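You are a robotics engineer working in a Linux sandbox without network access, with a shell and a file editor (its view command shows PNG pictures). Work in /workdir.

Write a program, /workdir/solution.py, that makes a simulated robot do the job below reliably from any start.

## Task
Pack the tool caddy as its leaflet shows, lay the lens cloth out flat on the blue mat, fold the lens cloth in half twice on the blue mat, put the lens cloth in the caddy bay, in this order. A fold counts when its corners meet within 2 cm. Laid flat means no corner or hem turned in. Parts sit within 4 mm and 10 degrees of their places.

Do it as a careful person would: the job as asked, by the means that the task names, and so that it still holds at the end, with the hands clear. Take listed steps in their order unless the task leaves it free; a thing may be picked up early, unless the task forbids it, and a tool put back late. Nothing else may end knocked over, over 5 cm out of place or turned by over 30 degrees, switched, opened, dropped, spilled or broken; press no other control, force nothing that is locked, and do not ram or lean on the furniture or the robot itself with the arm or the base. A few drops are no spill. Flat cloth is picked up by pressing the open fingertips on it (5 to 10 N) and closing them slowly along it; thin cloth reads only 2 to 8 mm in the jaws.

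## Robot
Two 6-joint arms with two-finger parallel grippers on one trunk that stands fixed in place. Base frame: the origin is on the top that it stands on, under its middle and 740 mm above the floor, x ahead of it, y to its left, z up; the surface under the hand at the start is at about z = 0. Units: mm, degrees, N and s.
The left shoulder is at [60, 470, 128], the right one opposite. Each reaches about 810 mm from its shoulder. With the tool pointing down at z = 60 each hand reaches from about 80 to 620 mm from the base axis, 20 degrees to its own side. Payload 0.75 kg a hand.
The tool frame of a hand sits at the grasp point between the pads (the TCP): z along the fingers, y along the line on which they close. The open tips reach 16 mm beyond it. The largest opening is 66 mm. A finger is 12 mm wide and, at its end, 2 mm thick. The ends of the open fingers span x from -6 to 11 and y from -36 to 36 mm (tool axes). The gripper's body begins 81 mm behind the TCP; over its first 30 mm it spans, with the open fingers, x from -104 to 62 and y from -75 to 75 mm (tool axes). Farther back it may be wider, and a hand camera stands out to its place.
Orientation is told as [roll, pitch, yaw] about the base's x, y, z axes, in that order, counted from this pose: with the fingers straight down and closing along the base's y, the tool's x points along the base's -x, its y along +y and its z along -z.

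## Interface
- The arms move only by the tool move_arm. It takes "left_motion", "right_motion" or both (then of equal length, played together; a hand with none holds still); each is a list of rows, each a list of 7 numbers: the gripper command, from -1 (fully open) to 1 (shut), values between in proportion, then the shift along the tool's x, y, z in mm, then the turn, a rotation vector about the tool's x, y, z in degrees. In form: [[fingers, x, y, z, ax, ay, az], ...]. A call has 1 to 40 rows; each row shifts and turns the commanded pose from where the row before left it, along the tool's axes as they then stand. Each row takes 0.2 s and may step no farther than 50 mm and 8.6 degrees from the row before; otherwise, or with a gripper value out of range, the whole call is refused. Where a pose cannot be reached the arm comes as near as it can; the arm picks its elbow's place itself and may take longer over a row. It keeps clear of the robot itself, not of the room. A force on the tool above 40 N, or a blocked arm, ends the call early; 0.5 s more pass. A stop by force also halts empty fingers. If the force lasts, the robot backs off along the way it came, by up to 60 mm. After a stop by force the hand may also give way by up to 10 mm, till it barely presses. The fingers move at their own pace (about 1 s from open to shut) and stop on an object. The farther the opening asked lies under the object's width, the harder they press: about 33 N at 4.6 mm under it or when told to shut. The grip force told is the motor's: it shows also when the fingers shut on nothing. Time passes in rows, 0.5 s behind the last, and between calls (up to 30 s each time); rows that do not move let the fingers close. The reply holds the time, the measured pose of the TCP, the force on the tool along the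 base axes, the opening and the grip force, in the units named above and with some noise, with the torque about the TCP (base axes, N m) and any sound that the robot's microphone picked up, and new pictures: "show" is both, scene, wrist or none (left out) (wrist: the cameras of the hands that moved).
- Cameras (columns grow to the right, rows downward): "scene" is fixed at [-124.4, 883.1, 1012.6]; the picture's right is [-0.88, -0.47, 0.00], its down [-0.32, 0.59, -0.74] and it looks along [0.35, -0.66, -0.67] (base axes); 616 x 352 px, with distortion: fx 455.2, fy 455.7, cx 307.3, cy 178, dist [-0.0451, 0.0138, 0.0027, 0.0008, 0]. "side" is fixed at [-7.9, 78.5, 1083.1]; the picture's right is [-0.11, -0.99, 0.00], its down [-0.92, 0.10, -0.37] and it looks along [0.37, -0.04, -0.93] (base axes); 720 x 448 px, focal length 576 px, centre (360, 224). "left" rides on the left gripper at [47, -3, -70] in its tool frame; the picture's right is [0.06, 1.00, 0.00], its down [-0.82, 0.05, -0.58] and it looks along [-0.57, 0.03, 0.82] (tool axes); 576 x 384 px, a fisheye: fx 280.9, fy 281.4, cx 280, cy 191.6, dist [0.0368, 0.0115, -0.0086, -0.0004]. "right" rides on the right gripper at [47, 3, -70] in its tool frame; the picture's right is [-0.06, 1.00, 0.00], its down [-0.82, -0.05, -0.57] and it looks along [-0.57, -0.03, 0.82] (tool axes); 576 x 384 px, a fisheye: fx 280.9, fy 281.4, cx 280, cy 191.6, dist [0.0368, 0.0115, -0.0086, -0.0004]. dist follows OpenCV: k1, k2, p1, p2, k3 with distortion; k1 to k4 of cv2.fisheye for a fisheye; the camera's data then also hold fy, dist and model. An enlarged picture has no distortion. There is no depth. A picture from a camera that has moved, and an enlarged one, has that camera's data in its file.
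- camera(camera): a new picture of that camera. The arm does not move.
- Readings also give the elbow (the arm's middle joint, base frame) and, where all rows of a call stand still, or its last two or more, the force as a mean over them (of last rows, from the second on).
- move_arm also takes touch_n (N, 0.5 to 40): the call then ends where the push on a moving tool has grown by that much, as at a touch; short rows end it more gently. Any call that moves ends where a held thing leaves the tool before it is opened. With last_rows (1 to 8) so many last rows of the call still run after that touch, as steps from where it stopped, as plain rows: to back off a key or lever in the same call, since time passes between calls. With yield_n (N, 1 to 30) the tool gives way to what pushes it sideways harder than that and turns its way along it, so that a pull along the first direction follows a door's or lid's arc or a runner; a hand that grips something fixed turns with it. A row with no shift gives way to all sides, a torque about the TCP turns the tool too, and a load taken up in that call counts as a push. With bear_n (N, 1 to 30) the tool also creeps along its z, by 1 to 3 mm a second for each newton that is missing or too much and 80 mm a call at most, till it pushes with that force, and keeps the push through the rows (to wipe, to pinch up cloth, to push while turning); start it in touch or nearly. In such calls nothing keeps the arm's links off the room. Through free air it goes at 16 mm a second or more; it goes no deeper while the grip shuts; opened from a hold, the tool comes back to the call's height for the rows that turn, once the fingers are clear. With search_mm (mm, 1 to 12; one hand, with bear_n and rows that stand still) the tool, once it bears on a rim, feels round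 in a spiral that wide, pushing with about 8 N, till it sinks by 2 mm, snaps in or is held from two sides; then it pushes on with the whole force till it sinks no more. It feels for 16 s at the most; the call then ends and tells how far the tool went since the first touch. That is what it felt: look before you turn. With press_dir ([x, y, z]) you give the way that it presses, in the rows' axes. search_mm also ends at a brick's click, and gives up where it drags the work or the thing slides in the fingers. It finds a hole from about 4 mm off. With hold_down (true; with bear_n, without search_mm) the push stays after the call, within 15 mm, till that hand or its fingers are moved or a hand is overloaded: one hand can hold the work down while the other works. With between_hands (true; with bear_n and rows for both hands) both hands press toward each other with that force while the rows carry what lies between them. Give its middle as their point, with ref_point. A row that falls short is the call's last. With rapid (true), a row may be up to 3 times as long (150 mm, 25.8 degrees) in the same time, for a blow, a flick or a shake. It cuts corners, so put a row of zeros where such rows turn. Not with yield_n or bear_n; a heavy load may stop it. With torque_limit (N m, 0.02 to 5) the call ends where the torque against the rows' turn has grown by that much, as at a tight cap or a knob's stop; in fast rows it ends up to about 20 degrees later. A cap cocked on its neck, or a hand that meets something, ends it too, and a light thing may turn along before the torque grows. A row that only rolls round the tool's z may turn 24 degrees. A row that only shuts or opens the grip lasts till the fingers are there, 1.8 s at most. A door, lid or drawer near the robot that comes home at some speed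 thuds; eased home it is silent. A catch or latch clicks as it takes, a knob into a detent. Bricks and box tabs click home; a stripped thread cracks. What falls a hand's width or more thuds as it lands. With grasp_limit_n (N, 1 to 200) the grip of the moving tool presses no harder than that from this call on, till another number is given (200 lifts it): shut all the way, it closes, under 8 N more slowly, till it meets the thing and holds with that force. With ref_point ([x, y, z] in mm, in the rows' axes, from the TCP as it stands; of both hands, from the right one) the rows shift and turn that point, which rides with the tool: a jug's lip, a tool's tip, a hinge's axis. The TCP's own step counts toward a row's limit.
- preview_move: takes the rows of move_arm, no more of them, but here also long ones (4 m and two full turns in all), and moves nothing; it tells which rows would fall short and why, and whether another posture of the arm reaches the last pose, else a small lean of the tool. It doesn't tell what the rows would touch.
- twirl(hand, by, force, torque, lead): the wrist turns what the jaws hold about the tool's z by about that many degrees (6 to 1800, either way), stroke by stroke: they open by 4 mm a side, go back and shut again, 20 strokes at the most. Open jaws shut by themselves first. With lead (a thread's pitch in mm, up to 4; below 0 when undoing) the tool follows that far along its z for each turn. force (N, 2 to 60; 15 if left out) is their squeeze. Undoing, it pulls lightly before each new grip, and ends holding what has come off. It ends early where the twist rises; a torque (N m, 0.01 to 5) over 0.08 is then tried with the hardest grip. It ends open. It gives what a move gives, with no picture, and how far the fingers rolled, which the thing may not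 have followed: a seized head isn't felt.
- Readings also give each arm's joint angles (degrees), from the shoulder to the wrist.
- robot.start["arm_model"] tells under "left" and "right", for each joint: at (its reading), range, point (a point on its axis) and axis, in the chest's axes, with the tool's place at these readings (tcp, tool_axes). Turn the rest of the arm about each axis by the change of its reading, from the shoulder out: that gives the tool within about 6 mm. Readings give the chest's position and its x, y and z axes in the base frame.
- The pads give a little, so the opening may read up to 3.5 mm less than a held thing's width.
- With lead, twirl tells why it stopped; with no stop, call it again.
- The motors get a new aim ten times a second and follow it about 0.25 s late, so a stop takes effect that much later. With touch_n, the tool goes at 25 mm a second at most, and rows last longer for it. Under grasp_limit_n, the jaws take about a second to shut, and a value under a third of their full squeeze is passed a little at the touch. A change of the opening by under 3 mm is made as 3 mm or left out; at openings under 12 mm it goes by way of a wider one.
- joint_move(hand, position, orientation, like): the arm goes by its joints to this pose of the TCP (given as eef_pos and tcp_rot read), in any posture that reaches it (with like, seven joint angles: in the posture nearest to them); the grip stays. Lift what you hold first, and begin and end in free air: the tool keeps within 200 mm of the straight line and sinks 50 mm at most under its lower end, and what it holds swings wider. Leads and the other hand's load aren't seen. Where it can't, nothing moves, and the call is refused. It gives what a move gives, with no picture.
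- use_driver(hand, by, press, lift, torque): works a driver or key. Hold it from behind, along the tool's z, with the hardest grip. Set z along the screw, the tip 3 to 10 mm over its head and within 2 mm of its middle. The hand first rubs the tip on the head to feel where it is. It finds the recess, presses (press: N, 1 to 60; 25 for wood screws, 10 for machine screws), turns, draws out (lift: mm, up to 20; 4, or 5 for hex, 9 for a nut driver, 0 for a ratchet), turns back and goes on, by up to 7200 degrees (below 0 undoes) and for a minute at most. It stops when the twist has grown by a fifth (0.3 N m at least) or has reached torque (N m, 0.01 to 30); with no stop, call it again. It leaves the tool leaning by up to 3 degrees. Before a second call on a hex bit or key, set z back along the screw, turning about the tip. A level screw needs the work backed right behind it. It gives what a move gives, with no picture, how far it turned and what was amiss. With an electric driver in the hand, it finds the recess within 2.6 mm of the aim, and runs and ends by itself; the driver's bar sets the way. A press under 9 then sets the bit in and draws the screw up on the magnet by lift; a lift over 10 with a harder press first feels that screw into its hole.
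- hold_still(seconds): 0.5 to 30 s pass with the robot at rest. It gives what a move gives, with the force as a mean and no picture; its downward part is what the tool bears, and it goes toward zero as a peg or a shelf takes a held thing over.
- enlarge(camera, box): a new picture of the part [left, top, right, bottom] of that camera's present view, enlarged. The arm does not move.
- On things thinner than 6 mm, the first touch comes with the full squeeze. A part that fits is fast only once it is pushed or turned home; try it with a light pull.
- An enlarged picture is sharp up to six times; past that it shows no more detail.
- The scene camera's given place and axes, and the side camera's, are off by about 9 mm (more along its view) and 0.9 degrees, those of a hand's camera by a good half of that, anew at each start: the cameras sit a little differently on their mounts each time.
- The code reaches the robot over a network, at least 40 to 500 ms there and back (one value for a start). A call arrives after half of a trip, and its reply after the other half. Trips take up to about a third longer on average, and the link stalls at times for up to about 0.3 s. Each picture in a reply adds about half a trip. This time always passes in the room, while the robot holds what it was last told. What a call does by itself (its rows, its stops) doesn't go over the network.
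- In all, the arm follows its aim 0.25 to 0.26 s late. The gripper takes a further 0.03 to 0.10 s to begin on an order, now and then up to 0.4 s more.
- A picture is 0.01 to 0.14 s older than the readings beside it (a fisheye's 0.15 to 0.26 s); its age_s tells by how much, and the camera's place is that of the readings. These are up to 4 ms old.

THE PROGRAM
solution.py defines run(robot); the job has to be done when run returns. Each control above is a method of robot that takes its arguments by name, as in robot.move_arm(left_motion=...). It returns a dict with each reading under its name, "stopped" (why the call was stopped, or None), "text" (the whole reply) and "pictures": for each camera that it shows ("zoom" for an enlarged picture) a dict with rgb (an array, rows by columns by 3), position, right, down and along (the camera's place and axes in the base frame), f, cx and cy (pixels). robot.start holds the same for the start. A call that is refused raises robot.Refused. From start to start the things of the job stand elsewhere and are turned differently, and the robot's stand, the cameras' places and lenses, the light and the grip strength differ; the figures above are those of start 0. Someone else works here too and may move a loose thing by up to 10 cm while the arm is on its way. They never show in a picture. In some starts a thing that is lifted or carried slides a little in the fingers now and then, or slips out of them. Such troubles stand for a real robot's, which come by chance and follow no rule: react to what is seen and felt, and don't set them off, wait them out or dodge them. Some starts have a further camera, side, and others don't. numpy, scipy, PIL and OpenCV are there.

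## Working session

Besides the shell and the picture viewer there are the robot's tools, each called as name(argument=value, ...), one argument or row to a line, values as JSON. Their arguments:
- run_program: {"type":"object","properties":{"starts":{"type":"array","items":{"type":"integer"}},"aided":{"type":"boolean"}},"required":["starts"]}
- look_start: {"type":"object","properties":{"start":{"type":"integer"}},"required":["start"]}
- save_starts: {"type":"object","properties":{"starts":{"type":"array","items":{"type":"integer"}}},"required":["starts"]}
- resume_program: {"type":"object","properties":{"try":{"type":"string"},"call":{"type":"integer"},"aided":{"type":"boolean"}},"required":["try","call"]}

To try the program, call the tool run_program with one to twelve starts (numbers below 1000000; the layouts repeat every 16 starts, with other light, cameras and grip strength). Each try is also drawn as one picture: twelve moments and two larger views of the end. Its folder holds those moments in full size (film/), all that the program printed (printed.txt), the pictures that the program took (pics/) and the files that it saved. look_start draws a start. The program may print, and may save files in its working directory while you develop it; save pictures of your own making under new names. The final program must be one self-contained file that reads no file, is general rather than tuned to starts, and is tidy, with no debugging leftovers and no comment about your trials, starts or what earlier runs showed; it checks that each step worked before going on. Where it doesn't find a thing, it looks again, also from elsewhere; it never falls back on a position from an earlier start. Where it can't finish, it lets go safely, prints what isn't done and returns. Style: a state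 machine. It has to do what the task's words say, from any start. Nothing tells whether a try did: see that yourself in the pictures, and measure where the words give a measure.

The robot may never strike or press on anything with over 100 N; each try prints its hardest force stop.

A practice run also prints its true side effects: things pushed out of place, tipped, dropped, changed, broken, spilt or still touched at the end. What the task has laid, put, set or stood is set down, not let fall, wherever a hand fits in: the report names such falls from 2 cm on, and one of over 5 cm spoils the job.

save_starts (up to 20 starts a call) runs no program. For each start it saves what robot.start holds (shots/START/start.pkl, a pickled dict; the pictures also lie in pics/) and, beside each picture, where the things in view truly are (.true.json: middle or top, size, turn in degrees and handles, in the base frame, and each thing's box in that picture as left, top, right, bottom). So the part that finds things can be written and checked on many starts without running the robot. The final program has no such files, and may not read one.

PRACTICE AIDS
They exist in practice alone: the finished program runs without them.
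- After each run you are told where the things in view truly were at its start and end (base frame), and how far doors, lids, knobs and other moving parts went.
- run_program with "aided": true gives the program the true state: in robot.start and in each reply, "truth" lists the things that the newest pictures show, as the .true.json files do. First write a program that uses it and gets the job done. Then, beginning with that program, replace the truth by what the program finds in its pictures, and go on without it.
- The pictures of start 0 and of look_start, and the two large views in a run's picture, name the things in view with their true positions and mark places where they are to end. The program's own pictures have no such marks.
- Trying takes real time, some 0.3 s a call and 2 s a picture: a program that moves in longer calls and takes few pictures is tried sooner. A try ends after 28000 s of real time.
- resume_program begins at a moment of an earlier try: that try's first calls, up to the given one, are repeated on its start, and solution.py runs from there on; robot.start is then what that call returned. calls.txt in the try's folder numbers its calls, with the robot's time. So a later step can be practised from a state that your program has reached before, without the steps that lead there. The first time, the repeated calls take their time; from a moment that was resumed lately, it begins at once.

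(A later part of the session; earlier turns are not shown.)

```bash
cd /workdir; cat src/c_robot.py
```

```text
# ---------------------------------------------------------------- the robot

UPPER_ARM, FOREARM, HAND_LENGTH, ELBOW_OFFSET = 305.9, 300.0, 199.7, 11.22
JOINT_LOW = np.array([-170.0, -100.0, 15.0, -80.0, 8.0, -168.0])
JOINT_HIGH = np.array([170.0, 68.0, 172.0, 80.0, 123.0, 168.0])
WIDEST, FULL_STRETCH = 66.0, 588.0
CAMERA_PLACE = np.array([47.0, 0.0, -70.0])

# A finger in tool axes, with y counted outward from its gripping face.
TIP = np.array([3.9, 0.0, 15.0])
TIP_NEAR, TIP_FAR = np.array([8.86, 1.62, 15.0]), np.array([-1.03, -0.1, 15.0])
RISE_NEAR, RISE_FAR = np.array([0.2, 0.446, -1.0]), np.array([-0.363, 0.103, -1.0])
FINGER = [
    Solid([(near[0] if a else far[0], near[1] if b else far[1], near[2])
           for near, far in ((TIP_NEAR + d * RISE_NEAR, TIP_FAR + d * RISE_FAR) for d in (0, 80))
           for a in (0, 1) for b in (0, 1)]),
    Solid(np.vstack([grid((-20, 19), (6, 27), (-35,)), grid((-26, 29), (7, 33), (-47,)),
                     grid((-30, 29), (9, 40), (-65,)), grid((-30, 20), (9, 42), (-81,))])),
]
# The rest of the hand: the fingers' rail, the block on its back, the camera and the wrist.
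HAND_BOXES = (((-25, 25), (-75, 75), (-108, -81)), ((-104, -20), (-27, 27), (-135, -81)),
              ((30, 62), (-17, 17), (-100, -64)), ((-32, 32), (-36, 36), (-215, -100)))
HAND = [block(*box, spacing=500) for box in HAND_BOXES]
HAND_POINTS = np.vstack([grid(*(np.linspace(a, b, int((b - a) / 15) + 2) for a, b in box)) for box in HAND_BOXES])


def finger_frames(opening):
    return [frame((0, sign * opening / 2, 0), np.diag([1.0, sign, 1.0])) for sign in (-1, 1)]


def hand_points(tool, opening):
    """Points all over a hand at a pose."""
    fingers = [apply(place, solid.points[::2]) for place in finger_frames(opening) for solid in FINGER]
    return apply(tool, np.vstack(fingers + [HAND_POINTS]))


def hand_solids(tool, opening):
    fingers = [solid.placed(tool @ place) for place in finger_frames(opening) for solid in FINGER]
    return fingers + [solid.placed(tool) for solid in HAND]


def hand_gap(tool, opening, large, small=()):
    """Least distance from a hand to large and to small solids."""
    near = [solid for solid in small if solid.distance(tool[None, :3, 3])[0] < 150]
    points = hand_points(tool, opening)
    gap = clearance(points, [*large, *near])
    if near:
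        gap = min(gap, clearance(np.vstack([solid.points for solid in near]), hand_solids(tool, opening)))
    return gap


def fingers_at(point, yaw, lean=0.0, roll=0.0, opening=0.0):
    """Tool pose with the fingertips' middle over a point and their lowest corner at its height.

    The fingers lean toward where the camera looks, and roll to the left of that.
    """
    ahead = about_z(yaw)[:, 0]
    rotation = turn(ahead * roll) @ hand_pose((0, 0, 0), yaw, ahead[:2] * lean)[:3, :3]
    lift = 5 * abs(rotation[2, 0]) + opening / 2 * abs(rotation[2, 1])
    return frame(point + lift * UP - rotation @ TIP, rotation)


def gaze(target, distance, yaw, ahead=0.0, aside=0.0, slant=42.0):
    """Tool pose from which the hand's camera sees a target, slant degrees off the fingers' line.

    The fingers lean by ahead toward where the camera looks, and by aside to the left of that.
    """
    rotation = hand_pose((0, 0, 0), yaw, about_z(yaw) @ (ahead, aside, 0))[:3, :3]
    sight = about_y(-slant)[:, 2]
    return frame(target - rotation @ (distance * sight + CAMERA_PLACE), rotation)


def forward(shoulder, joints, lengths=(UPPER_ARM, FOREARM)):
    """Tool pose at the six joint angles, from the waist to the wrist's twist."""
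    waist = about_z(joints[0])
    forearm = waist @ about_y(joints[1] + joints[2])
    hand = forearm @ about_z(joints[3]) @ about_y(joints[4]) @ about_z(joints[5])
    elbow = shoulder + lengths[0] * (waist @ about_y(joints[1] + ELBOW_OFFSET))[:, 2]
    return frame(elbow + lengths[1] * forearm[:, 2] + HAND_LENGTH * hand[:, 2], hand)


def backward(shoulder, pose, lengths=(UPPER_ARM, FOREARM)):
    """Joint angles for a tool pose, elbow up. Out of reach, the arm is stretched toward it."""
    wrist = pose[:3, 3] - HAND_LENGTH * pose[:3, 2] - shoulder
    reach = np.linalg.norm(wrist)
    slope = np.degrees(np.arctan2(np.hypot(wrist[0], wrist[1]), wrist[2]))
    upper, fore = (np.degrees(np.arccos(np.clip((a * a + reach ** 2 - b * b) / (2 * a * reach), -1, 1)))
                   for a, b in (lengths, lengths[::-1]))
    hand = (about_z(heading(wrist)) @ about_y(slope + fore)).T @ pose[:3, :3]
    return np.array([heading(wrist), slope - upper - ELBOW_OFFSET, upper + fore + ELBOW_OFFSET,
                     heading(hand[:, 2]), tilt_of(hand), heading((-hand[2, 0], hand[2, 1]))])


def loads(joints):
    """Rough torque of the arm's own weight on each joint, in N m."""
    upper, fore = np.radians([joints[1] + ELBOW_OFFSET, joints[1] + joints[2]])
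    roll, pitch = np.radians(joints[3:5])
    hand = np.sin(fore) * np.cos(pitch) + np.cos(fore) * np.cos(roll) * np.sin(pitch)
    elbow = 3.5 * np.sin(fore) + 0.7 * hand
    on_pitch = np.sin(fore) * np.cos(roll) * np.cos(pitch) + np.cos(fore) * np.sin(pitch)
    on_roll = -np.sin(fore) * np.sin(roll) * np.sin(pitch)
    return np.array([0, elbow + 6.3 * np.sin(upper), elbow, 0.7 * on_roll, 0.7 * on_pitch, 0])


class Calibration:
    """Kalman filter over what the readings leave out, and over the places of caddy and mat.

    An arm's errors are its joint offsets, the shift and tilt of its foot, the shift and turn of
    its camera's mount, the sag of its joints under load, and the lengths of its two links.
    """

    ARM_GUESS = np.r_[np.zeros(20), -0.45, -0.48, 0.0, 0.4, 1.0]
    ARM_SPREAD = np.r_[1.0, 0.7, 0.7, 2.5, 2.5, 3.0, 5, 5, 2, 0.3, 0.3, 5, 5, 5, 0.45, 0.45, 0.45,
                       0.001, 0.05, 0.1, 0.3, 0.3, 0.001, 1.0, 1.0]
    WOBBLE = np.array([0.4, 0.4, 0.4, 0.1, 0.1, 0.1])

    def __init__(self, start):
        size = len(self.ARM_SPREAD)
        self.part = {"right": slice(0, size), "left": slice(size, 2 * size),
                     "caddy": slice(2 * size, 2 * size + 3), "mat": slice(2 * size + 3, 2 * size + 6)}
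        self.state = np.r_[self.ARM_GUESS, self.ARM_GUESS, np.zeros(6)]
        self.covariance = np.diag(np.r_[self.ARM_SPREAD, self.ARM_SPREAD, np.ones(6)] ** 2)
        self.shoulder, self.mount = {}, {}
        for side in ("left", "right"):
            self.shoulder[side] = np.add(start["arm_model"][side]["point"][1], start["chest position"])
            data = start["pictures"][side]
            axes = Rotation.from_matrix(np.c_[data["right"], data["down"], data["along"]])
            self.mount[side] = inverse(read_pose(start, side)) @ frame(data["position"], axes.as_matrix())

    def _arm(self, side, state=None):
        errors = (self.state if state is None else state)[self.part[side]]
        foot = frame(self.shoulder[side] + errors[6:9], turn(np.r_[errors[9:11], 0]))
        return errors[:6], errors[17:23], foot, errors[23:25] + (UPPER_ARM, FOREARM)

    def tool(self, side, joints, state=None):
        """Where the tool truly is when the joints read so."""
        offsets, sag, foot, lengths = self._arm(side, state)
        return foot @ forward(0.0, joints + offsets + sag * loads(joints + offsets), lengths)

    def joints(self, side, tool):
        """What the joints must read for the tool to truly be at a pose."""
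        offsets, sag, foot, lengths = self._arm(side)
        joints = backward(0.0, inverse(foot) @ tool, lengths)
        return joints - sag * loads(joints) - offsets

    def camera_in_tool(self, side, state=None):
        errors = (self.state if state is None else state)[self.part[side]]
        return frame(self.mount[side][:3, 3] + errors[11:14], turn(errors[14:17]) @ self.mount[side][:3, :3])

    def place(self, name, state=None):
        return upright(*(self.state if state is None else state)[self.part[name]])

    def put(self, name, pose, spread=(12.0, 12.0, 3.0)):
        """Forgets where a thing was and takes it to be near a pose."""
        part = self.part[name]
        self.state[part] = pose[0, 3], pose[1, 3], yaw_of(pose)
        self.covariance[part, :] = self.covariance[:, part] = 0
        self.covariance[part, part] = np.diag(np.square(spread))

    def loosen(self, name, spread):
        """Allows for a thing having been nudged."""
        self.covariance[self.part[name], self.part[name]] += np.diag(np.square(spread))

    def refresh(self, picture):
        picture.tool = self.tool(picture.side, picture.joints)
        picture.camera = picture.tool @ self.camera_in_tool(picture.side)

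    def expect(self, picture, thing):
        """Expected pose of a thing in a picture, its covariance, and its slopes to the state.

        The thing is "caddy", "mat", "fingers", or a pose that is taken as exact.
        """
        self.refresh(picture)

        def seen(state, wobble=np.zeros(6)):
            mount = self.camera_in_tool(picture.side, state)
            if isinstance(thing, str) and thing == "fingers":
                return inverse(mount @ step(0.1 * wobble))
            target = self.place(thing, state) if isinstance(thing, str) else thing
            return inverse(self.tool(picture.side, picture.joints, state) @ step(wobble) @ mount) @ target

        now = seen(self.state)
        slopes = np.stack([step_between(now, seen(self.state + 0.01 * axis)) / 0.01
                           for axis in np.eye(len(self.state))], 1)
        noise = np.stack([step_between(now, seen(self.state, axis)) for axis in np.diag(self.WOBBLE)], 1)
        return picture.camera @ now, slopes @ self.covariance @ slopes.T + noise @ noise.T, slopes

    def learn(self, fit, spread, slopes):
        gain = self.covariance @ slopes.T @ np.linalg.inv(spread)
        self.state = self.state + gain @ fit.change
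        self.covariance = self.covariance - gain @ (spread - fit.spread) @ gain.T


def read_pose(reply, side):
    rotation = Rotation.from_euler("xyz", reply[side + "_tcp_rot"], degrees=True).as_matrix()
    return frame(reply[side + "_eef_pos"], rotation @ POINTING_DOWN)


class Friction:
    """How far each joint's command must lead it to move it, either way. Learnt on the go."""

    BASE = np.array([[-0.11, -0.68, -0.2, -0.1, -0.22, -0.1], [0.11, 0.26, 0.08, 0.1, 0.24, 0.1]])
    PER_LOAD = np.array([[0, -0.25, -0.18, 0, 0, 0], [0, -0.07, 0.0, 0, 0, 0]])

    def __init__(self):
        self.learnt = np.zeros((2, 6))

    def lead(self, joints, ways):
        """Leads for joints that turn down (-1), rest (0) or turn up (1)."""
        down, up = self.BASE + self.PER_LOAD * loads(joints) + self.learnt
        return (up + down) / 2 + ways * np.maximum(up - down, 0) / 2

    def learn(self, wanted, reached, ways):
        for row, way in enumerate((-1, 1)):
            self.learnt[row] += 0.2 * (ways == way) * np.clip(wanted - reached, -0.4, 0.4)
        self.learnt = np.clip(self.learnt, -1.2, 1.2)


class Arm:
    """One arm, moved in true poses."""

    def __init__(self, robot, calibration, side):
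        self.robot, self.calibration, self.side = robot, calibration, side
        self.shoulder = calibration.shoulder[side]
        self.friction = Friction()
        self.grip = -1.0
        self.read(robot.start)
        self.lose_aim()

    def read(self, reply):
        self.joints = backward(self.shoulder, read_pose(reply, self.side))
        self.opening = reply[self.side + "_grip_width"]
        self.squeeze = reply[self.side + "_grip_force"]
        self.force = np.array(reply.get(self.side + "_mean force") or reply[self.side + "_force"])

    @property
    def pose(self):
        return self.calibration.tool(self.side, self.joints)

    @property
    def tip(self):
        return apply(self.pose, TIP)

    @property
    def solids(self):
        return hand_solids(self.pose, self.opening)

    def reaches(self, pose):
        joints = self.calibration.joints(self.side, pose)
        return bool((joints >= JOINT_LOW).all() and (joints <= JOINT_HIGH).all())

    def stretch(self, pose):
        """Distance from the shoulder to the wrist."""
        return np.linalg.norm(pose[:3, 3] - HAND_LENGTH * pose[:3, 2] - self.shoulder)

    def at_ease(self, pose):
        return self.stretch(pose) < FULL_STRETCH and self.reaches(pose)

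    def eased(self, pose):
        """The pose, leaning outward or inward about the fingertips as far as it takes to reach it."""
        tip = apply(pose, TIP)
        axis = np.cross(unit((tip - self.shoulder) * (1, 1, 0)), UP)
        leaning = (frame(tip, turn(axis * angle) @ pose[:3, :3]) @ frame(-TIP)
                   for angle in sorted(span(44, 2), key=abs))
        return next(filter(self.at_ease, leaning), pose)

    def twist(self, pose):
        return self.calibration.joints(self.side, pose)[5]

    def set_opening(self, width):
        self.grip = float(np.clip(1 - 2 * width / WIDEST, -1, 1))

    def lose_aim(self):
        """After a stop, the arm's command is only known to be near where the arm is."""
        self.aim, self.lost = self.joints.copy(), True

    def reset_aim(self):
        """Gives the arm a known command again."""
        aim = self.joints + self.friction.lead(self.joints, 0)
        pose = forward(self.shoulder, aim)
        angles = Rotation.from_matrix(pose[:3, :3] @ POINTING_DOWN).as_euler("xyz", degrees=True)
        try:
            reply = self.robot.joint_move(hand=self.side, position=pose[:3, 3].tolist(), orientation=angles.tolist())
        except self.robot.Refused:
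            return
        self.read(reply)
        self.aim, self.lost = aim, bool(reply["stopped"])

    def _polar(self, pose):
        """Bearing, radius, height, lean and twist of a pose, as seen from the shoulder."""
        offset = pose[:3, 3] - self.shoulder
        hand = about_z(-heading(offset)) @ pose[:3, :3]
        axis = np.cross(-UP, hand[:, 2])
        lean = unit(axis) * np.degrees(np.arctan2(np.linalg.norm(axis), -hand[2, 2]))
        twist = yaw_of(POINTING_DOWN @ turn(-lean) @ hand)
        twist += 360 * round((self.twist(pose) - twist) / 360)
        return np.r_[heading(offset), np.hypot(*offset[:2]), offset[2], lean, twist]

    def line(self, start, end, pace, swing=False, count=None):
        """Poses from start to end, pace apart: straight, or swinging round the shoulder."""
        a, b = self._polar(start), self._polar(end)
        length = max(np.linalg.norm(end[:3, 3] - start[:3, 3]), swing * abs(b[0] - a[0]) * 5)
        turning = np.linalg.norm(b[3:] - a[3:]) + abs(b[0] - a[0]) * swing
        poses = []
        for share in np.linspace(0, 1, (count or int(max(length / pace, turning / 7)) + 1) + 1)[1:]:
            c = a + share * (b - a)
            position = self.shoulder + about_z(c[0]) @ (c[1], 0, c[2])
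            if not swing:
                position = start[:3, 3] + share * (end[:3, 3] - start[:3, 3])
            bearing = about_z(heading(position - self.shoulder))
            poses.append(frame(position, bearing @ turn(c[3:6]) @ POINTING_DOWN @ about_z(c[6])))
        return poses

    def routes(self, start, end, pace):
        """Ways of swinging from start to end: the direct one, then others that keep nearer the shoulder."""
        offsets = [(pose[:3, 3] - self.shoulder) * (1, 1, 0) for pose in (start, end)]
        for pull in (0, 70, 140, 220):
            most = max(250.0, max(map(np.linalg.norm, offsets)) - pull)
            inner = [self.eased(moved(pose, unit(offset) * min(0.0, most - np.linalg.norm(offset)))) if pull else pose
                     for pose, offset in zip((start, end), offsets)]
            corners = [start, *inner, end]
            yield [pose for a, b in zip(corners, corners[1:]) if not np.allclose(a, b)
                   for pose in self.line(a, b, pace, swing=True)] or [end]

    def through(self, poses, pace, swing=False):
        corners = [self.pose] + list(poses)
        return [pose for a, b in zip(corners, corners[1:]) for pose in self.line(a, b, pace, swing)]

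    @property
    def stiffness(self):
        """Force in N with which the tool presses for each mm that it is sent into the table."""
        return min(5.0, 3.5e5 / np.sum((self.pose[:2, 3] - self.shoulder[:2]) ** 2))

    def aims(self, poses, relax=True):
        """Joint commands that lead the arm along the poses; relaxed, it ends without any lead."""
        anchor, ways, aims = self.joints.copy(), np.zeros(6), []
        for pose in poses:
            joints = np.clip(self.calibration.joints(self.side, pose), JOINT_LOW - 2, JOINT_HIGH + 2)
            turning = np.abs(joints - anchor) > 0.04
            ways = np.where(turning, np.sign(joints - anchor), ways)
            anchor = np.where(turning, joints, anchor)
            aims.append(joints + self.friction.lead(joints, ways))
        self.wanted = joints, ways
        return aims + [aims[-1]] * 2 + [joints + self.friction.lead(joints, 0 if relax else ways)]

    def row(self, start, end):
        return step_between(forward(self.shoulder, start), forward(self.shoulder, end))

    def picture(self, reply):
        tool = self.pose
        return Picture(reply["pictures"][self.side], self.side, self.joints, self.opening, tool,
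                       tool @ self.calibration.camera_in_tool(self.side))


class Body:
    """Both arms, and the calls that move them."""

    def __init__(self, robot):
        self.robot = robot
        self.calibration = Calibration(robot.start)
        self.left, self.right = (Arm(robot, self.calibration, side) for side in ("left", "right"))
        self.reply = robot.start

    def play(self, aims, look=False, grips=None, **options):
        """Plays joint commands, a list for each arm, together. Tells whether they ran through."""
        count = max(map(len, aims.values()))
        rows = {arm: [] for arm in aims}
        last = {arm: arm.aim for arm in aims}
        for index in range(count):
            goal = {arm: path[min(index, len(path) - 1)] for arm, path in aims.items()}
            sizes = [np.linalg.norm(arm.row(last[arm], goal[arm]).reshape(2, 3), axis=1) for arm in aims]
            pieces = int(np.max(np.array(sizes) / (45.0, 8.0))) + 1
            for arm in aims:
                if grips and arm in grips:
                    arm.grip = float(grips[arm][min(index, len(grips[arm]) - 1)])
                path = np.linspace(last[arm], goal[arm], pieces + 1)
                rows[arm] += [[arm.grip] + arm.row(a, b).round(5).tolist() for a, b in zip(path, path[1:])]
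            last = goal
        total = len(next(iter(rows.values())))
        for first in range(0, total, 40):
            call = {arm.side + "_motion": rows[arm][first:first + 40] for arm in aims}
            if look and first + 40 >= total:
                call["show"] = "wrist"
            self.take(self.robot.move_arm(**call, **options))
            if self.reply["stopped"] or "out of reach" in self.reply["text"]:
                for arm in aims:
                    arm.lose_aim()
                return False
        for arm in aims:
            arm.aim = last[arm]
        return True

    def take(self, reply):
        self.reply = reply
        self.left.read(reply)
        self.right.read(reply)

    def follow(self, paths, look=False, free=True, **options):
        """Leads each arm along its poses. In free air, the outcome teaches it its friction."""
        for arm in paths:
            if free and arm.lost:
                arm.reset_aim()
        done = self.play({arm: arm.aims(poses, free) for arm, poses in paths.items()}, look, **options)
        for arm in paths:
            if done and free and not arm.lost:
                arm.friction.learn(arm.wanted[0], arm.joints, arm.wanted[1])
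        return done

    def move(self, arm, *poses, pace=25.0, swing=False, **options):
        return self.follow({arm: arm.through(poses, pace, swing)}, **options)

    def settle(self, arm, pose, across=0.5, along=1.0, angle=0.4, tries=6):
        """Corrects the tool's pose in small moves until it is as close as asked."""
        for _ in range(tries + 1):
            shift = pose[:3, 3] - arm.pose[:3, 3]
            twist = np.linalg.norm(step_between(arm.pose, pose)[3:])
            if np.hypot(*shift[:2]) < across and abs(shift[2]) < along and twist < angle:
                return True
            if not self.move(arm, pose, pace=8):
                break
        return False

    def wait(self, arm, rows=1, **options):
        return self.play({arm: [arm.aim] * rows}, **options)

    def grip(self, arms, width, rows=3, **options):
        """Moves the fingers evenly to a width, and gives them the time to get there."""
        starts = {arm: arm.grip for arm in arms}
        for arm in arms:
            arm.set_opening(width)
        grips = {arm: np.linspace(starts[arm], arm.grip, rows + 1)[1:] for arm in arms}
        return self.play({arm: [arm.aim] * (rows + 2) for arm in arms}, grips=grips, **options)

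    def look(self, arm):
        """A picture from the arm's camera, with the arm at rest."""
        while arm.side not in self.reply.get("pictures", ()) or self.reply is self.robot.start:
            self.wait(arm, look=True)
        picture = arm.picture(self.reply)
        self.reply = {**self.reply, "pictures": {name: data for name, data in self.reply["pictures"].items()
                                                 if name != arm.side}}
        return picture
```

```bash
cd /workdir; cat src/d_fixtures.py src/e_parts.py
```

```text
# ---------------------------------------------------------------- caddy, mat and fingers

# The caddy's axes: x from its middle toward the bay, y to the left, z up from the top it stands on.
FOAM_TOP, POCKET_FLOOR, RIM_TOP = 24.2, 12.6, 27.0
CADDY_HALF = np.array([178.0, 106.0])
BAY_MIDDLE, BAY_HALF, BAY_FLOOR = np.array([90.0, 0.0]), np.array([82.0, 100.0]), 7.0
MAT_HALF, MAT_TOP = 155.0, 2.0


@dataclass
class Pocket:
    middle: tuple
    size: tuple             # one number if round
    colour: str = ""

    def __post_init__(self):
        if len(self.size) == 1:
            angles = np.radians(np.arange(0, 360, 9))
            normals = np.c_[np.cos(angles), np.sin(angles)]
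            outline = normals * (self.size[0] - 0.2) / 2
        else:
            outline, normals = rectangle((np.array(self.size) - 0.2) / 2, 3.5)
        self.outline = np.c_[outline + self.middle, np.full(len(outline), FOAM_TOP)]
        self.normals = np.c_[normals, np.zeros(len(normals))]

    def holds(self, points, margin):
        offset = np.abs(points[:, :2] - self.middle)
        if len(self.size) == 1:
            return np.hypot(*offset.T) < self.size[0] / 2 - margin
        return (offset < np.array(self.size) / 2 - margin).all(1)

    def edges(self, eye, blur):
        """The rim, and the foot of the far wall, where the two are farther apart than blur."""
        sight = eye - self.outline
        wall = -(sight * self.normals).sum(1) / sight[:, 2] * (FOAM_TOP - POCKET_FLOOR)
        foot = self.outline - (FOAM_TOP - POCKET_FLOOR) * UP
        exit_points = foot + (eye - foot) * (FOAM_TOP - POCKET_FLOOR) / (eye[2] - POCKET_FLOOR)
        rim_seen = (wall <= 0) | (wall > blur)
        foot_seen = (wall > blur) & self.holds(exit_points, blur / 2)
        tangents = np.cross(UP, self.normals)
        return (np.vstack([self.outline[rim_seen], foot[foot_seen]]),
                np.vstack([tangents[rim_seen], tangents[foot_seen]]))


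def rectangle(half, spacing):
    """Points along a rectangle's sides, and the outward normals there."""
    points, normals = [], []
    for axis, sign in itertools.product((0, 1), (-1, 1)):
        reach = half[1 - axis] - 0.6 * spacing
        for along in np.linspace(-reach, reach, int(2 * reach / spacing) + 1):
            points.append(np.roll((sign * half[axis], along), axis))
            normals.append(np.roll((sign, 0.0), axis))
    return np.array(points), np.array(normals)


def level(points, height):
    return np.c_[np.asarray(points, float)[:, :2], np.full(len(points), float(height))]


POCKETS = {
    "black spool": Pocket((-29.3, -77.4), (34,)),
    "red spool": Pocket((-29.3, -29.25), (34,), "red"),
    "tip cleaner": Pocket((-29.3, 20.85), (40,)),
    "solder spool": Pocket((-29.3, 74.95), (42,), "blue"),
    "multimeter": Pocket((-97.6, 52.05), (52, 86), "yellow"),
    "left battery": Pocket((-97.6, -10.15), (28, 19), "orange"),
    "right battery": Pocket((-97.6, -41.3), (28, 19), "orange"),
    "flux bottle": Pocket((-97.6, -79.3), (30,)),
    "solder pump": Pocket((-152.85, 22.9), (23, 142.2), "green"),
    "tip pack": Pocket((-152.85, -77.35), (26, 30), "purple"),
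}


def caddy_edges(eye, filled=()):
    """Edges of the empty pockets, and where the foam meets the caddy's walls."""
    blur = max(0.013 * eye[2], 1.2)
    parts = [pocket.edges(eye, blur) for name, pocket in POCKETS.items() if name not in filled]
    points, normals = rectangle((88.1, 102.4), 6.0)
    points = level(points + (-85.75, 0), FOAM_TOP)
    facing = ((eye - points)[:, :2] * normals).sum(1) < 0
    clear_of_corners = (points[:, 0] > -165) | (np.abs(points[:, 1]) < 93)
    seen = facing & clear_of_corners & (normals[:, 0] < 0.5)
    parts.append((points[seen], np.cross(UP, level(normals[seen], 0))))
    return tuple(np.vstack(arrays) for arrays in zip(*parts))


def caddy_marks(picture, blur):
    """Marks for the caddy's orange rim and bay, its grey foam and its coloured pockets."""
    maps = {name: picture.colours[name] for name in HUES}
    orange = blurred(maps["orange"], blur)
    rim, normals = rectangle(CADDY_HALF - 2, 14.0)
    divider = grid((4,), span(90, 15))
    marks = [(level(np.vstack([rim, divider]), RIM_TOP - 1), orange, 3.0),
             (level(grid(span(60, 30), span(80, 40)) + BAY_MIDDLE, BAY_FLOOR), orange, 1.0),
             (level(rim + 14 * normals, 5), orange, -1.0),
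             (level(grid((-5, -62, -133), span(90, 20)), FOAM_TOP), blurred(sum(maps.values()), blur), -1.5)]
    for pocket in POCKETS.values():
        if pocket.colour:
            inner = pocket.middle + 0.6 * (pocket.outline[::4, :2] - pocket.middle)
            marks.append((level(inner, FOAM_TOP - 4), blurred(maps[pocket.colour], blur), 0.5))
    return marks


def mat_edges(eye):
    points, normals = rectangle((MAT_HALF, MAT_HALF), 8.0)
    return level(points, MAT_TOP - 0.3), np.cross(UP, level(normals, 0))


def mat_marks(picture, blur):
    blue = blurred(picture.colours["blue"], blur)
    points, normals = rectangle((MAT_HALF, MAT_HALF), 14.0)
    return [(level(points - 5 * normals, MAT_TOP), blue, 1.0), (level(points + 5 * normals, MAT_TOP), blue, -1.0)]


def finger_outline(opening):
    """Points on the fingers' outlines as the hand's camera sees them, tangents and normals."""
    tip = TIP_NEAR * (1, 0, 1) - TIP_FAR * (1, 0, 1)
    lines = ((TIP_NEAR, RISE_NEAR, np.linspace(2, 24, 23), (1, 0.5, 0.6)),
             (TIP_FAR, RISE_FAR, np.linspace(2, 34, 25), (0, -1, 0)),
             (TIP_FAR, tip / 10, np.linspace(2, 8, 7), (0, -1, 0)))
    rows = [((corner + d * way + (0, opening / 2, 0)) * flip, unit(way) * flip, unit(normal) * flip)
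            for corner, way, distances, normal in lines for d in distances
            for flip in np.array([(1, -1, 1), (1, 1, 1)])]
    return np.swapaxes(rows, 0, 1)


def top_view(picture, image, low, high, cell, height=0.0):
    """An image laid on the level at a height, indexed by x and y, and where it could be seen."""
    xs, ys = (np.arange(low[axis], high[axis], cell) for axis in (0, 1))
    points = level(grid(xs, ys), height)
    values = sample(image, picture.project(points))
    return values.reshape((len(xs), len(ys)) + image.shape[2:]), picture.shows(points).reshape(len(xs), len(ys))


def find_flat(picture, marks, yaws, low=(-150, -900), high=(950, 900), cell=6.0, count=1, allowed=None):
    """Likeliest upright poses of a marked thing in a region, the best first."""
    size = int(max(np.linalg.norm(points[:, :2], axis=1).max() for points, _, _ in marks) / cell) + 1
    views = []
    for points, image, _ in marks:
        view, seen = top_view(picture, image, np.subtract(low, size * cell), np.add(high, size * cell), cell,
                              points[:, 2].mean())
        views.append(np.where(seen, view, 0.4).astype(np.float32))
    scores = []
    for yaw in yaws:
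        total = 0
        for (points, _, weight), view in zip(marks, views):
            kernel = np.zeros((2 * size + 1, 2 * size + 1), np.float32)
            cells = np.round((points @ about_z(yaw).T)[:, :2] / cell).astype(int) + size
            np.add.at(kernel, tuple(cells.T), weight / len(points))
            total = total + cv2.matchTemplate(view, kernel, cv2.TM_CCORR)
        scores.append(total)
    places = low + cell * grid(*map(np.arange, total.shape))
    best, turns = np.max(scores, 0).ravel(), np.argmax(scores, 0).ravel()
    if allowed:
        best[~allowed(level(places, marks[0][0][:, 2].mean()))] = -np.inf
    poses = []
    for _ in range(count):
        index = best.argmax()
        poses.append(upright(*places[index], yaws[turns[index]]))
        best[np.linalg.norm(places - places[index], axis=1) < 0.8 * size * cell] = -np.inf
    return poses


class Locator:
    """Finds the caddy, the mat and the fingers in pictures, and calibrates the arms by them."""

    def __init__(self, calibration):
        self.calibration = calibration

    def _track(self, picture, name, edges, marks, masked, least):
        expected, spread, slopes = self.calibration.expect(picture, name)
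        vagueness = np.sqrt(np.trace(spread[:3, :3]))
        start = expected
        if vagueness > 3:
            start, _ = search(picture, expected, spread, marks(picture, 4.0), rounds=3)
            start, _ = search(picture, start, spread / 16, marks(picture, 1.5), rounds=3)
        fit = fit_edges(picture, edges, expected, spread, start, (8, 6, 4, 3, 2, 2), masked)
        surprise = fit.change @ np.linalg.solve(spread, fit.change)
        if fit.matches < least or fit.share < 0.65 or surprise > 60:
            return None
        self.calibration.learn(fit, spread, slopes)
        picture.tool, picture.camera = (self.calibration.place(name) @ inverse(fit.pose) @ pose
                                        for pose in (picture.tool, picture.camera))
        return fit

    def caddy(self, picture, filled=(), solids=(), least=50):
        """Fits the caddy. On success the picture's poses become exact with regard to it."""
        def masked(points):
            return ~picture.shows(points) | hidden_by(solids, picture.camera[:3, 3], points, 2.0)

        return self._track(picture, "caddy", lambda eye: caddy_edges(eye, filled), caddy_marks, masked, least)

    def mat(self, picture, hidden=None):
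        caddy = self.calibration.place("caddy")
        body = Solid(apply(caddy, grid(*zip(-CADDY_HALF, CADDY_HALF), (0, RIM_TOP))), spacing=500)

        def masked(points):
            return (~picture.shows(points) | body.hides(picture.camera[:3, 3], points, 3)
                    | (hidden(points) if hidden else False))

        return self._track(picture, "mat", mat_edges, mat_marks, masked, 25)

    def find_caddy(self, picture, filled=()):
        self.calibration.refresh(picture)
        self.calibration.put("caddy", *find_flat(picture, caddy_marks(picture, 3.0), np.arange(-180, 180, 7.5)))
        return self.caddy(picture, filled)

    def find_mat(self, picture):
        self.calibration.refresh(picture)
        marks = mat_marks(picture, 3.0)
        marks.append((level(grid(span(120, 30), span(120, 30)), MAT_TOP), marks[0][1], 1.0))
        self.calibration.put("mat", *find_flat(picture, marks, np.arange(-45, 45, 5.0)))
        return self.mat(picture)

    def fingers(self, picture):
        """Fits the fingers' outline, seen against the mat, to place the camera on its mount."""
        expected, spread, slopes = self.calibration.expect(picture, "fingers")
        points, tangents, normals = finger_outline(picture.opening)
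        blue = picture.colours["blue"] * ramp(picture.value, 45, 70)
        start = expected
        for blur, gap, share in ((6, 2.5, 1), (2, 1.0, 1 / 25)):
            image = blurred(blue, blur)
            start, _ = search(picture, start, spread * share,
                              [(points + gap * normals, image, 1.0), (points - gap * normals, image, -1.0)])
        fit = fit_edges(picture, lambda eye: (points, tangents), expected, spread, start)
        if fit.share < 0.7:
            return None
        self.calibration.learn(fit, spread, slopes)
        return fit


# ---------------------------------------------------------------- the parts

def rounded_block(length, width, height, radius):
    """A block that stands on its origin, its edges rounded off."""
    half = np.array([length, width, height]) / 2
    insets = [radius * np.roll(inset, shift) for inset in ((0.0, 0.8, 0.8), (0.3, 0.3, 1.0)) for shift in range(3)]
    corners = np.vstack([(half - inset) * grid((-1, 1), (-1, 1), (-1, 1)) for inset in insets])
    return Solid(corners + half[2] * UP)


def rod(height, *levels, sides=16):
    """A body that lies along x at a height, through the given (radius, x) levels."""
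    points = np.vstack([ring(radius, x, sides) for radius, x in levels])
    return Solid(points[:, (2, 0, 1)] + height * UP)


def disc(radius, height, x=0.0, y=0.0):
    return drum((radius, height), (radius, height + 0.05)).placed(frame((x, y, 0)))


def patch(xs, ys, height):
    return block(xs, ys, (height, height + 0.05))


@dataclass(eq=False)
class Shape:
    """What a part looks like. Its axes stand under its middle, with x along its length."""

    pieces: list            # (solid, colour); the first colour is the telling one
    size: tuple
    period: float           # the turn after which it looks the same; 0 if it is round
    grip_height: float      # of the fingertips, when they hold it
    vague: int = 0          # so many of the first pieces have no exact outline

    def __post_init__(self):
        self.colour = self.pieces[0][1]
        self.hull = Solid(np.vstack([solid.corners for solid, _ in self.pieces]), spacing=5)
        self.middle = self.size[2] / 2 * UP
        self.yaws = np.arange(0, self.period or 1, 10.0)

    def edges(self, eye):
        found = []
        for solid, _ in self.pieces[self.vague:]:
            points, tangents = solid.edges(eye)
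            lifted = points + 0.6 * unit(eye - points)
            free = ~np.any([other.hides(eye, lifted) for other, _ in self.pieces], axis=0)
            found.append((points[free], tangents[free]))
        return tuple(np.vstack(arrays) for arrays in zip(*found))

    def marks(self, picture, eye):
        """Marks for the part's colours, and for the lack of its colour round it, as an eye sees it."""
        sight = unit(self.middle - eye)
        across = unit(np.cross(sight, (0.6, 0.8, 0.01)))
        steps_across = span(np.linalg.norm(self.size) / 2 + 7, np.sqrt(self.size[0] * self.size[1]) / 12)
        targets = self.middle + grid(steps_across, steps_across) @ [across, np.cross(sight, across)]
        targets = targets[np.isfinite(self.hull.entry(eye, targets, 6))]
        entries = np.array([solid.entry(eye, targets) for solid, _ in self.pieces])
        share = entries.min(0)
        hit = np.isfinite(share)
        points = eye + share[hit, None] * (targets[hit] - eye)
        shown = np.array([colour for _, colour in self.pieces])[entries.argmin(0)[hit]]
        marks = [(points[shown == colour], picture.colours[colour], 3.0 if colour == self.colour else 1.0)
                 for colour in dict.fromkeys(colour for _, colour in self.pieces) if colour]
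        marks.append((targets[np.isinf(self.hull.entry(eye, targets, 1.0))], picture.colours[self.colour], -3.0))
        return [mark for mark in marks if len(mark[0])]


SHAPES = {
    "black spool": Shape([(drum((16, 0), (16, 34)), "dark")], (32, 32, 34), 0, 17),
    "red spool": Shape([(drum((16, 0), (16, 34)), "red"), (disc(4.7, 34), "")], (32, 32, 34), 0, 17),
    "solder spool": Shape([(disc(20.1, 29.9), "blue"), (disc(4.7, 30), ""), (disc(20.1, 0), "blue"),
                           (drum((17.4, 0.1), (17.4, 29.8)), "")], (40, 40, 30), 0, 15),
    "tip cleaner": Shape([(disc(15, 27.8), "yellow"), (drum((19, 0), (19, 27.5)), "plain")], (38, 38, 28), 0, 14, 1),
    "flux bottle": Shape([(drum((7.7, 53), (7.7, 64.8), (1.9, 77.5)), "red"),
                          (drum((14.2, 0), (14.2, 44.2), (7.7, 53)), "light")], (28, 28, 78), 0, 26),
    "battery": Shape([(rounded_block(16.8, 25.9, 45, 1.7), "orange"), (disc(3.7, 48, y=-6.4), ""),
                      (disc(3.7, 48, y=6.4), "")], (17, 26, 48), 180, 24),
    "multimeter": Shape([(rounded_block(84.3, 50, 26, 3.6), "yellow"),
                         (patch((-38.5, 38.5), (-19.8, 19.8), 26), "plain"),
                         (patch((-35.5, -4.7), (-15.3, 15.3), 26.1), "light"),
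                         (disc(12, 29, x=17), "dark")], (84, 50, 29), 360, 14),
    "tip pack": Shape([(rounded_block(27.6, 23.8, 34.2, 1.5), "purple")], (28, 24, 34), 180, 17),
    "solder pump": Shape([(rod(10.5, (11.3, -48.2), (11.3, 49.8), sides=8), "green"),
                          (rod(10.5, (7.2, 49.8), (1.7, 70.3)), "light"),
                          (rod(10.5, (2.5, -64.6), (2.5, -48.2), sides=8), ""),
                          (rod(10.5, (7.5, -70), (7.5, -64.6)), "dark")], (140, 21, 21), 360, 5),
}
ON_TABLE = np.diag([4.0, 4.0, 1.0, 0.4, 0.4, 8.0]) ** 2


@dataclass
class Sighting:
    pose: np.ndarray
    score: float            # 1 if colours and edges are all as they should be
    in_view: float          # share of the part that nothing hid


class Search:
    """Looks for one kind of part in one picture, in which some solids may hide it."""

    def __init__(self, picture, shape, solids=()):
        self.picture, self.shape, self.solids = picture, shape, solids
        self.eye = picture.camera[:3, 3]

    def masked(self, points):
        return ~self.picture.shows(points) | hidden_by(self.solids, self.eye, points)

    def marks(self, pose):
        """The marks that can be seen with the part at a pose, and their share of all."""
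        marks = self.shape.marks(self.picture, apply(inverse(pose), self.eye))
        seen = ~self.masked(apply(pose, np.vstack([points for points, _, _ in marks])))
        seen = np.split(seen, np.cumsum([len(points) for points, _, _ in marks])[:-1])
        return [(points[free], image, weight) for (points, image, weight), free in zip(marks, seen)], seen[0].mean()

    def fit(self, expected, spread, start=None, reaches=(5, 3, 2, 2)):
        """The part, fitted by its edges."""
        if not self.shape.period:
            unturned = np.array([1, 1, 1, 1, 1, 0.01])
            spread = spread * np.outer(unturned, unturned)
        fit = fit_edges(self.picture, self.shape.edges, expected, spread, start, reaches, self.masked)
        marks, in_view = self.marks(fit.pose)
        return Sighting(fit.pose, 0.65 * best_pose(self.picture, [fit.pose], marks)[1] + 0.35 * fit.share, in_view)

    def around(self, expected, spread, reaches=(5, 3, 2, 2)):
        """The part, as far from a pose as a covariance allows."""
        start, _ = search(self.picture, expected, spread, self.marks(expected)[0], count=400)
        if not self.shape.period:
            start = start @ frame(rotation=about_z(-step_between(expected, start)[5]))
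        return max(self.fit(expected, spread, start, reaches), self.fit(expected, spread, None, reaches),
                   key=lambda found: found.score)

    def _shifted(self, pose, *grids):
        """Score and pose of the best match among level shifts, each grid a (reach, spacing)."""
        marks = self.marks(pose)[0]
        for reach, spacing in grids:
            shifts = level(grid(span(reach, spacing), span(reach, spacing)), 0)
            pose, score = best_pose(self.picture, [moved(pose, shift) for shift in shifts], marks)
        return score, pose

    def near(self, pose, turns=(0,)):
        """The part near a pose, at the best of some turns."""
        score, pose = self._shifted(pose, (30, 6))
        tries = [self._shifted(pose @ frame(rotation=about_z(angle)), (6, 3), (1.5, 1.5))
                 for angle in (turns if score > 0.35 else turns[:1])]
        tries.sort(key=lambda entry: -entry[0])
        return max((self.fit(turned, ON_TABLE) for _, turned in tries[:4]), key=lambda found: found.score)

    def anywhere(self, low, high, count=4):
        """Sightings of what looks most like the part in a region of the table."""
        def allowed(points):
            feet = level(points, 10)
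            return ~self.masked(points) & np.all([solid.distance(feet) > 0 for solid in self.solids], axis=0)

        turns = {0: (0,), 180: np.arange(0, 180, 15), 360: (0, -4, 4)}[self.shape.period]
        marks = self.shape.marks(self.picture, 2000 * UP)
        poses = find_flat(self.picture, marks, self.shape.yaws, low, high, 4.0, count, allowed)
        return [self.near(pose, turns) for pose in poses if best_pose(self.picture, [pose], marks[:1])[1] > 0.25]
```

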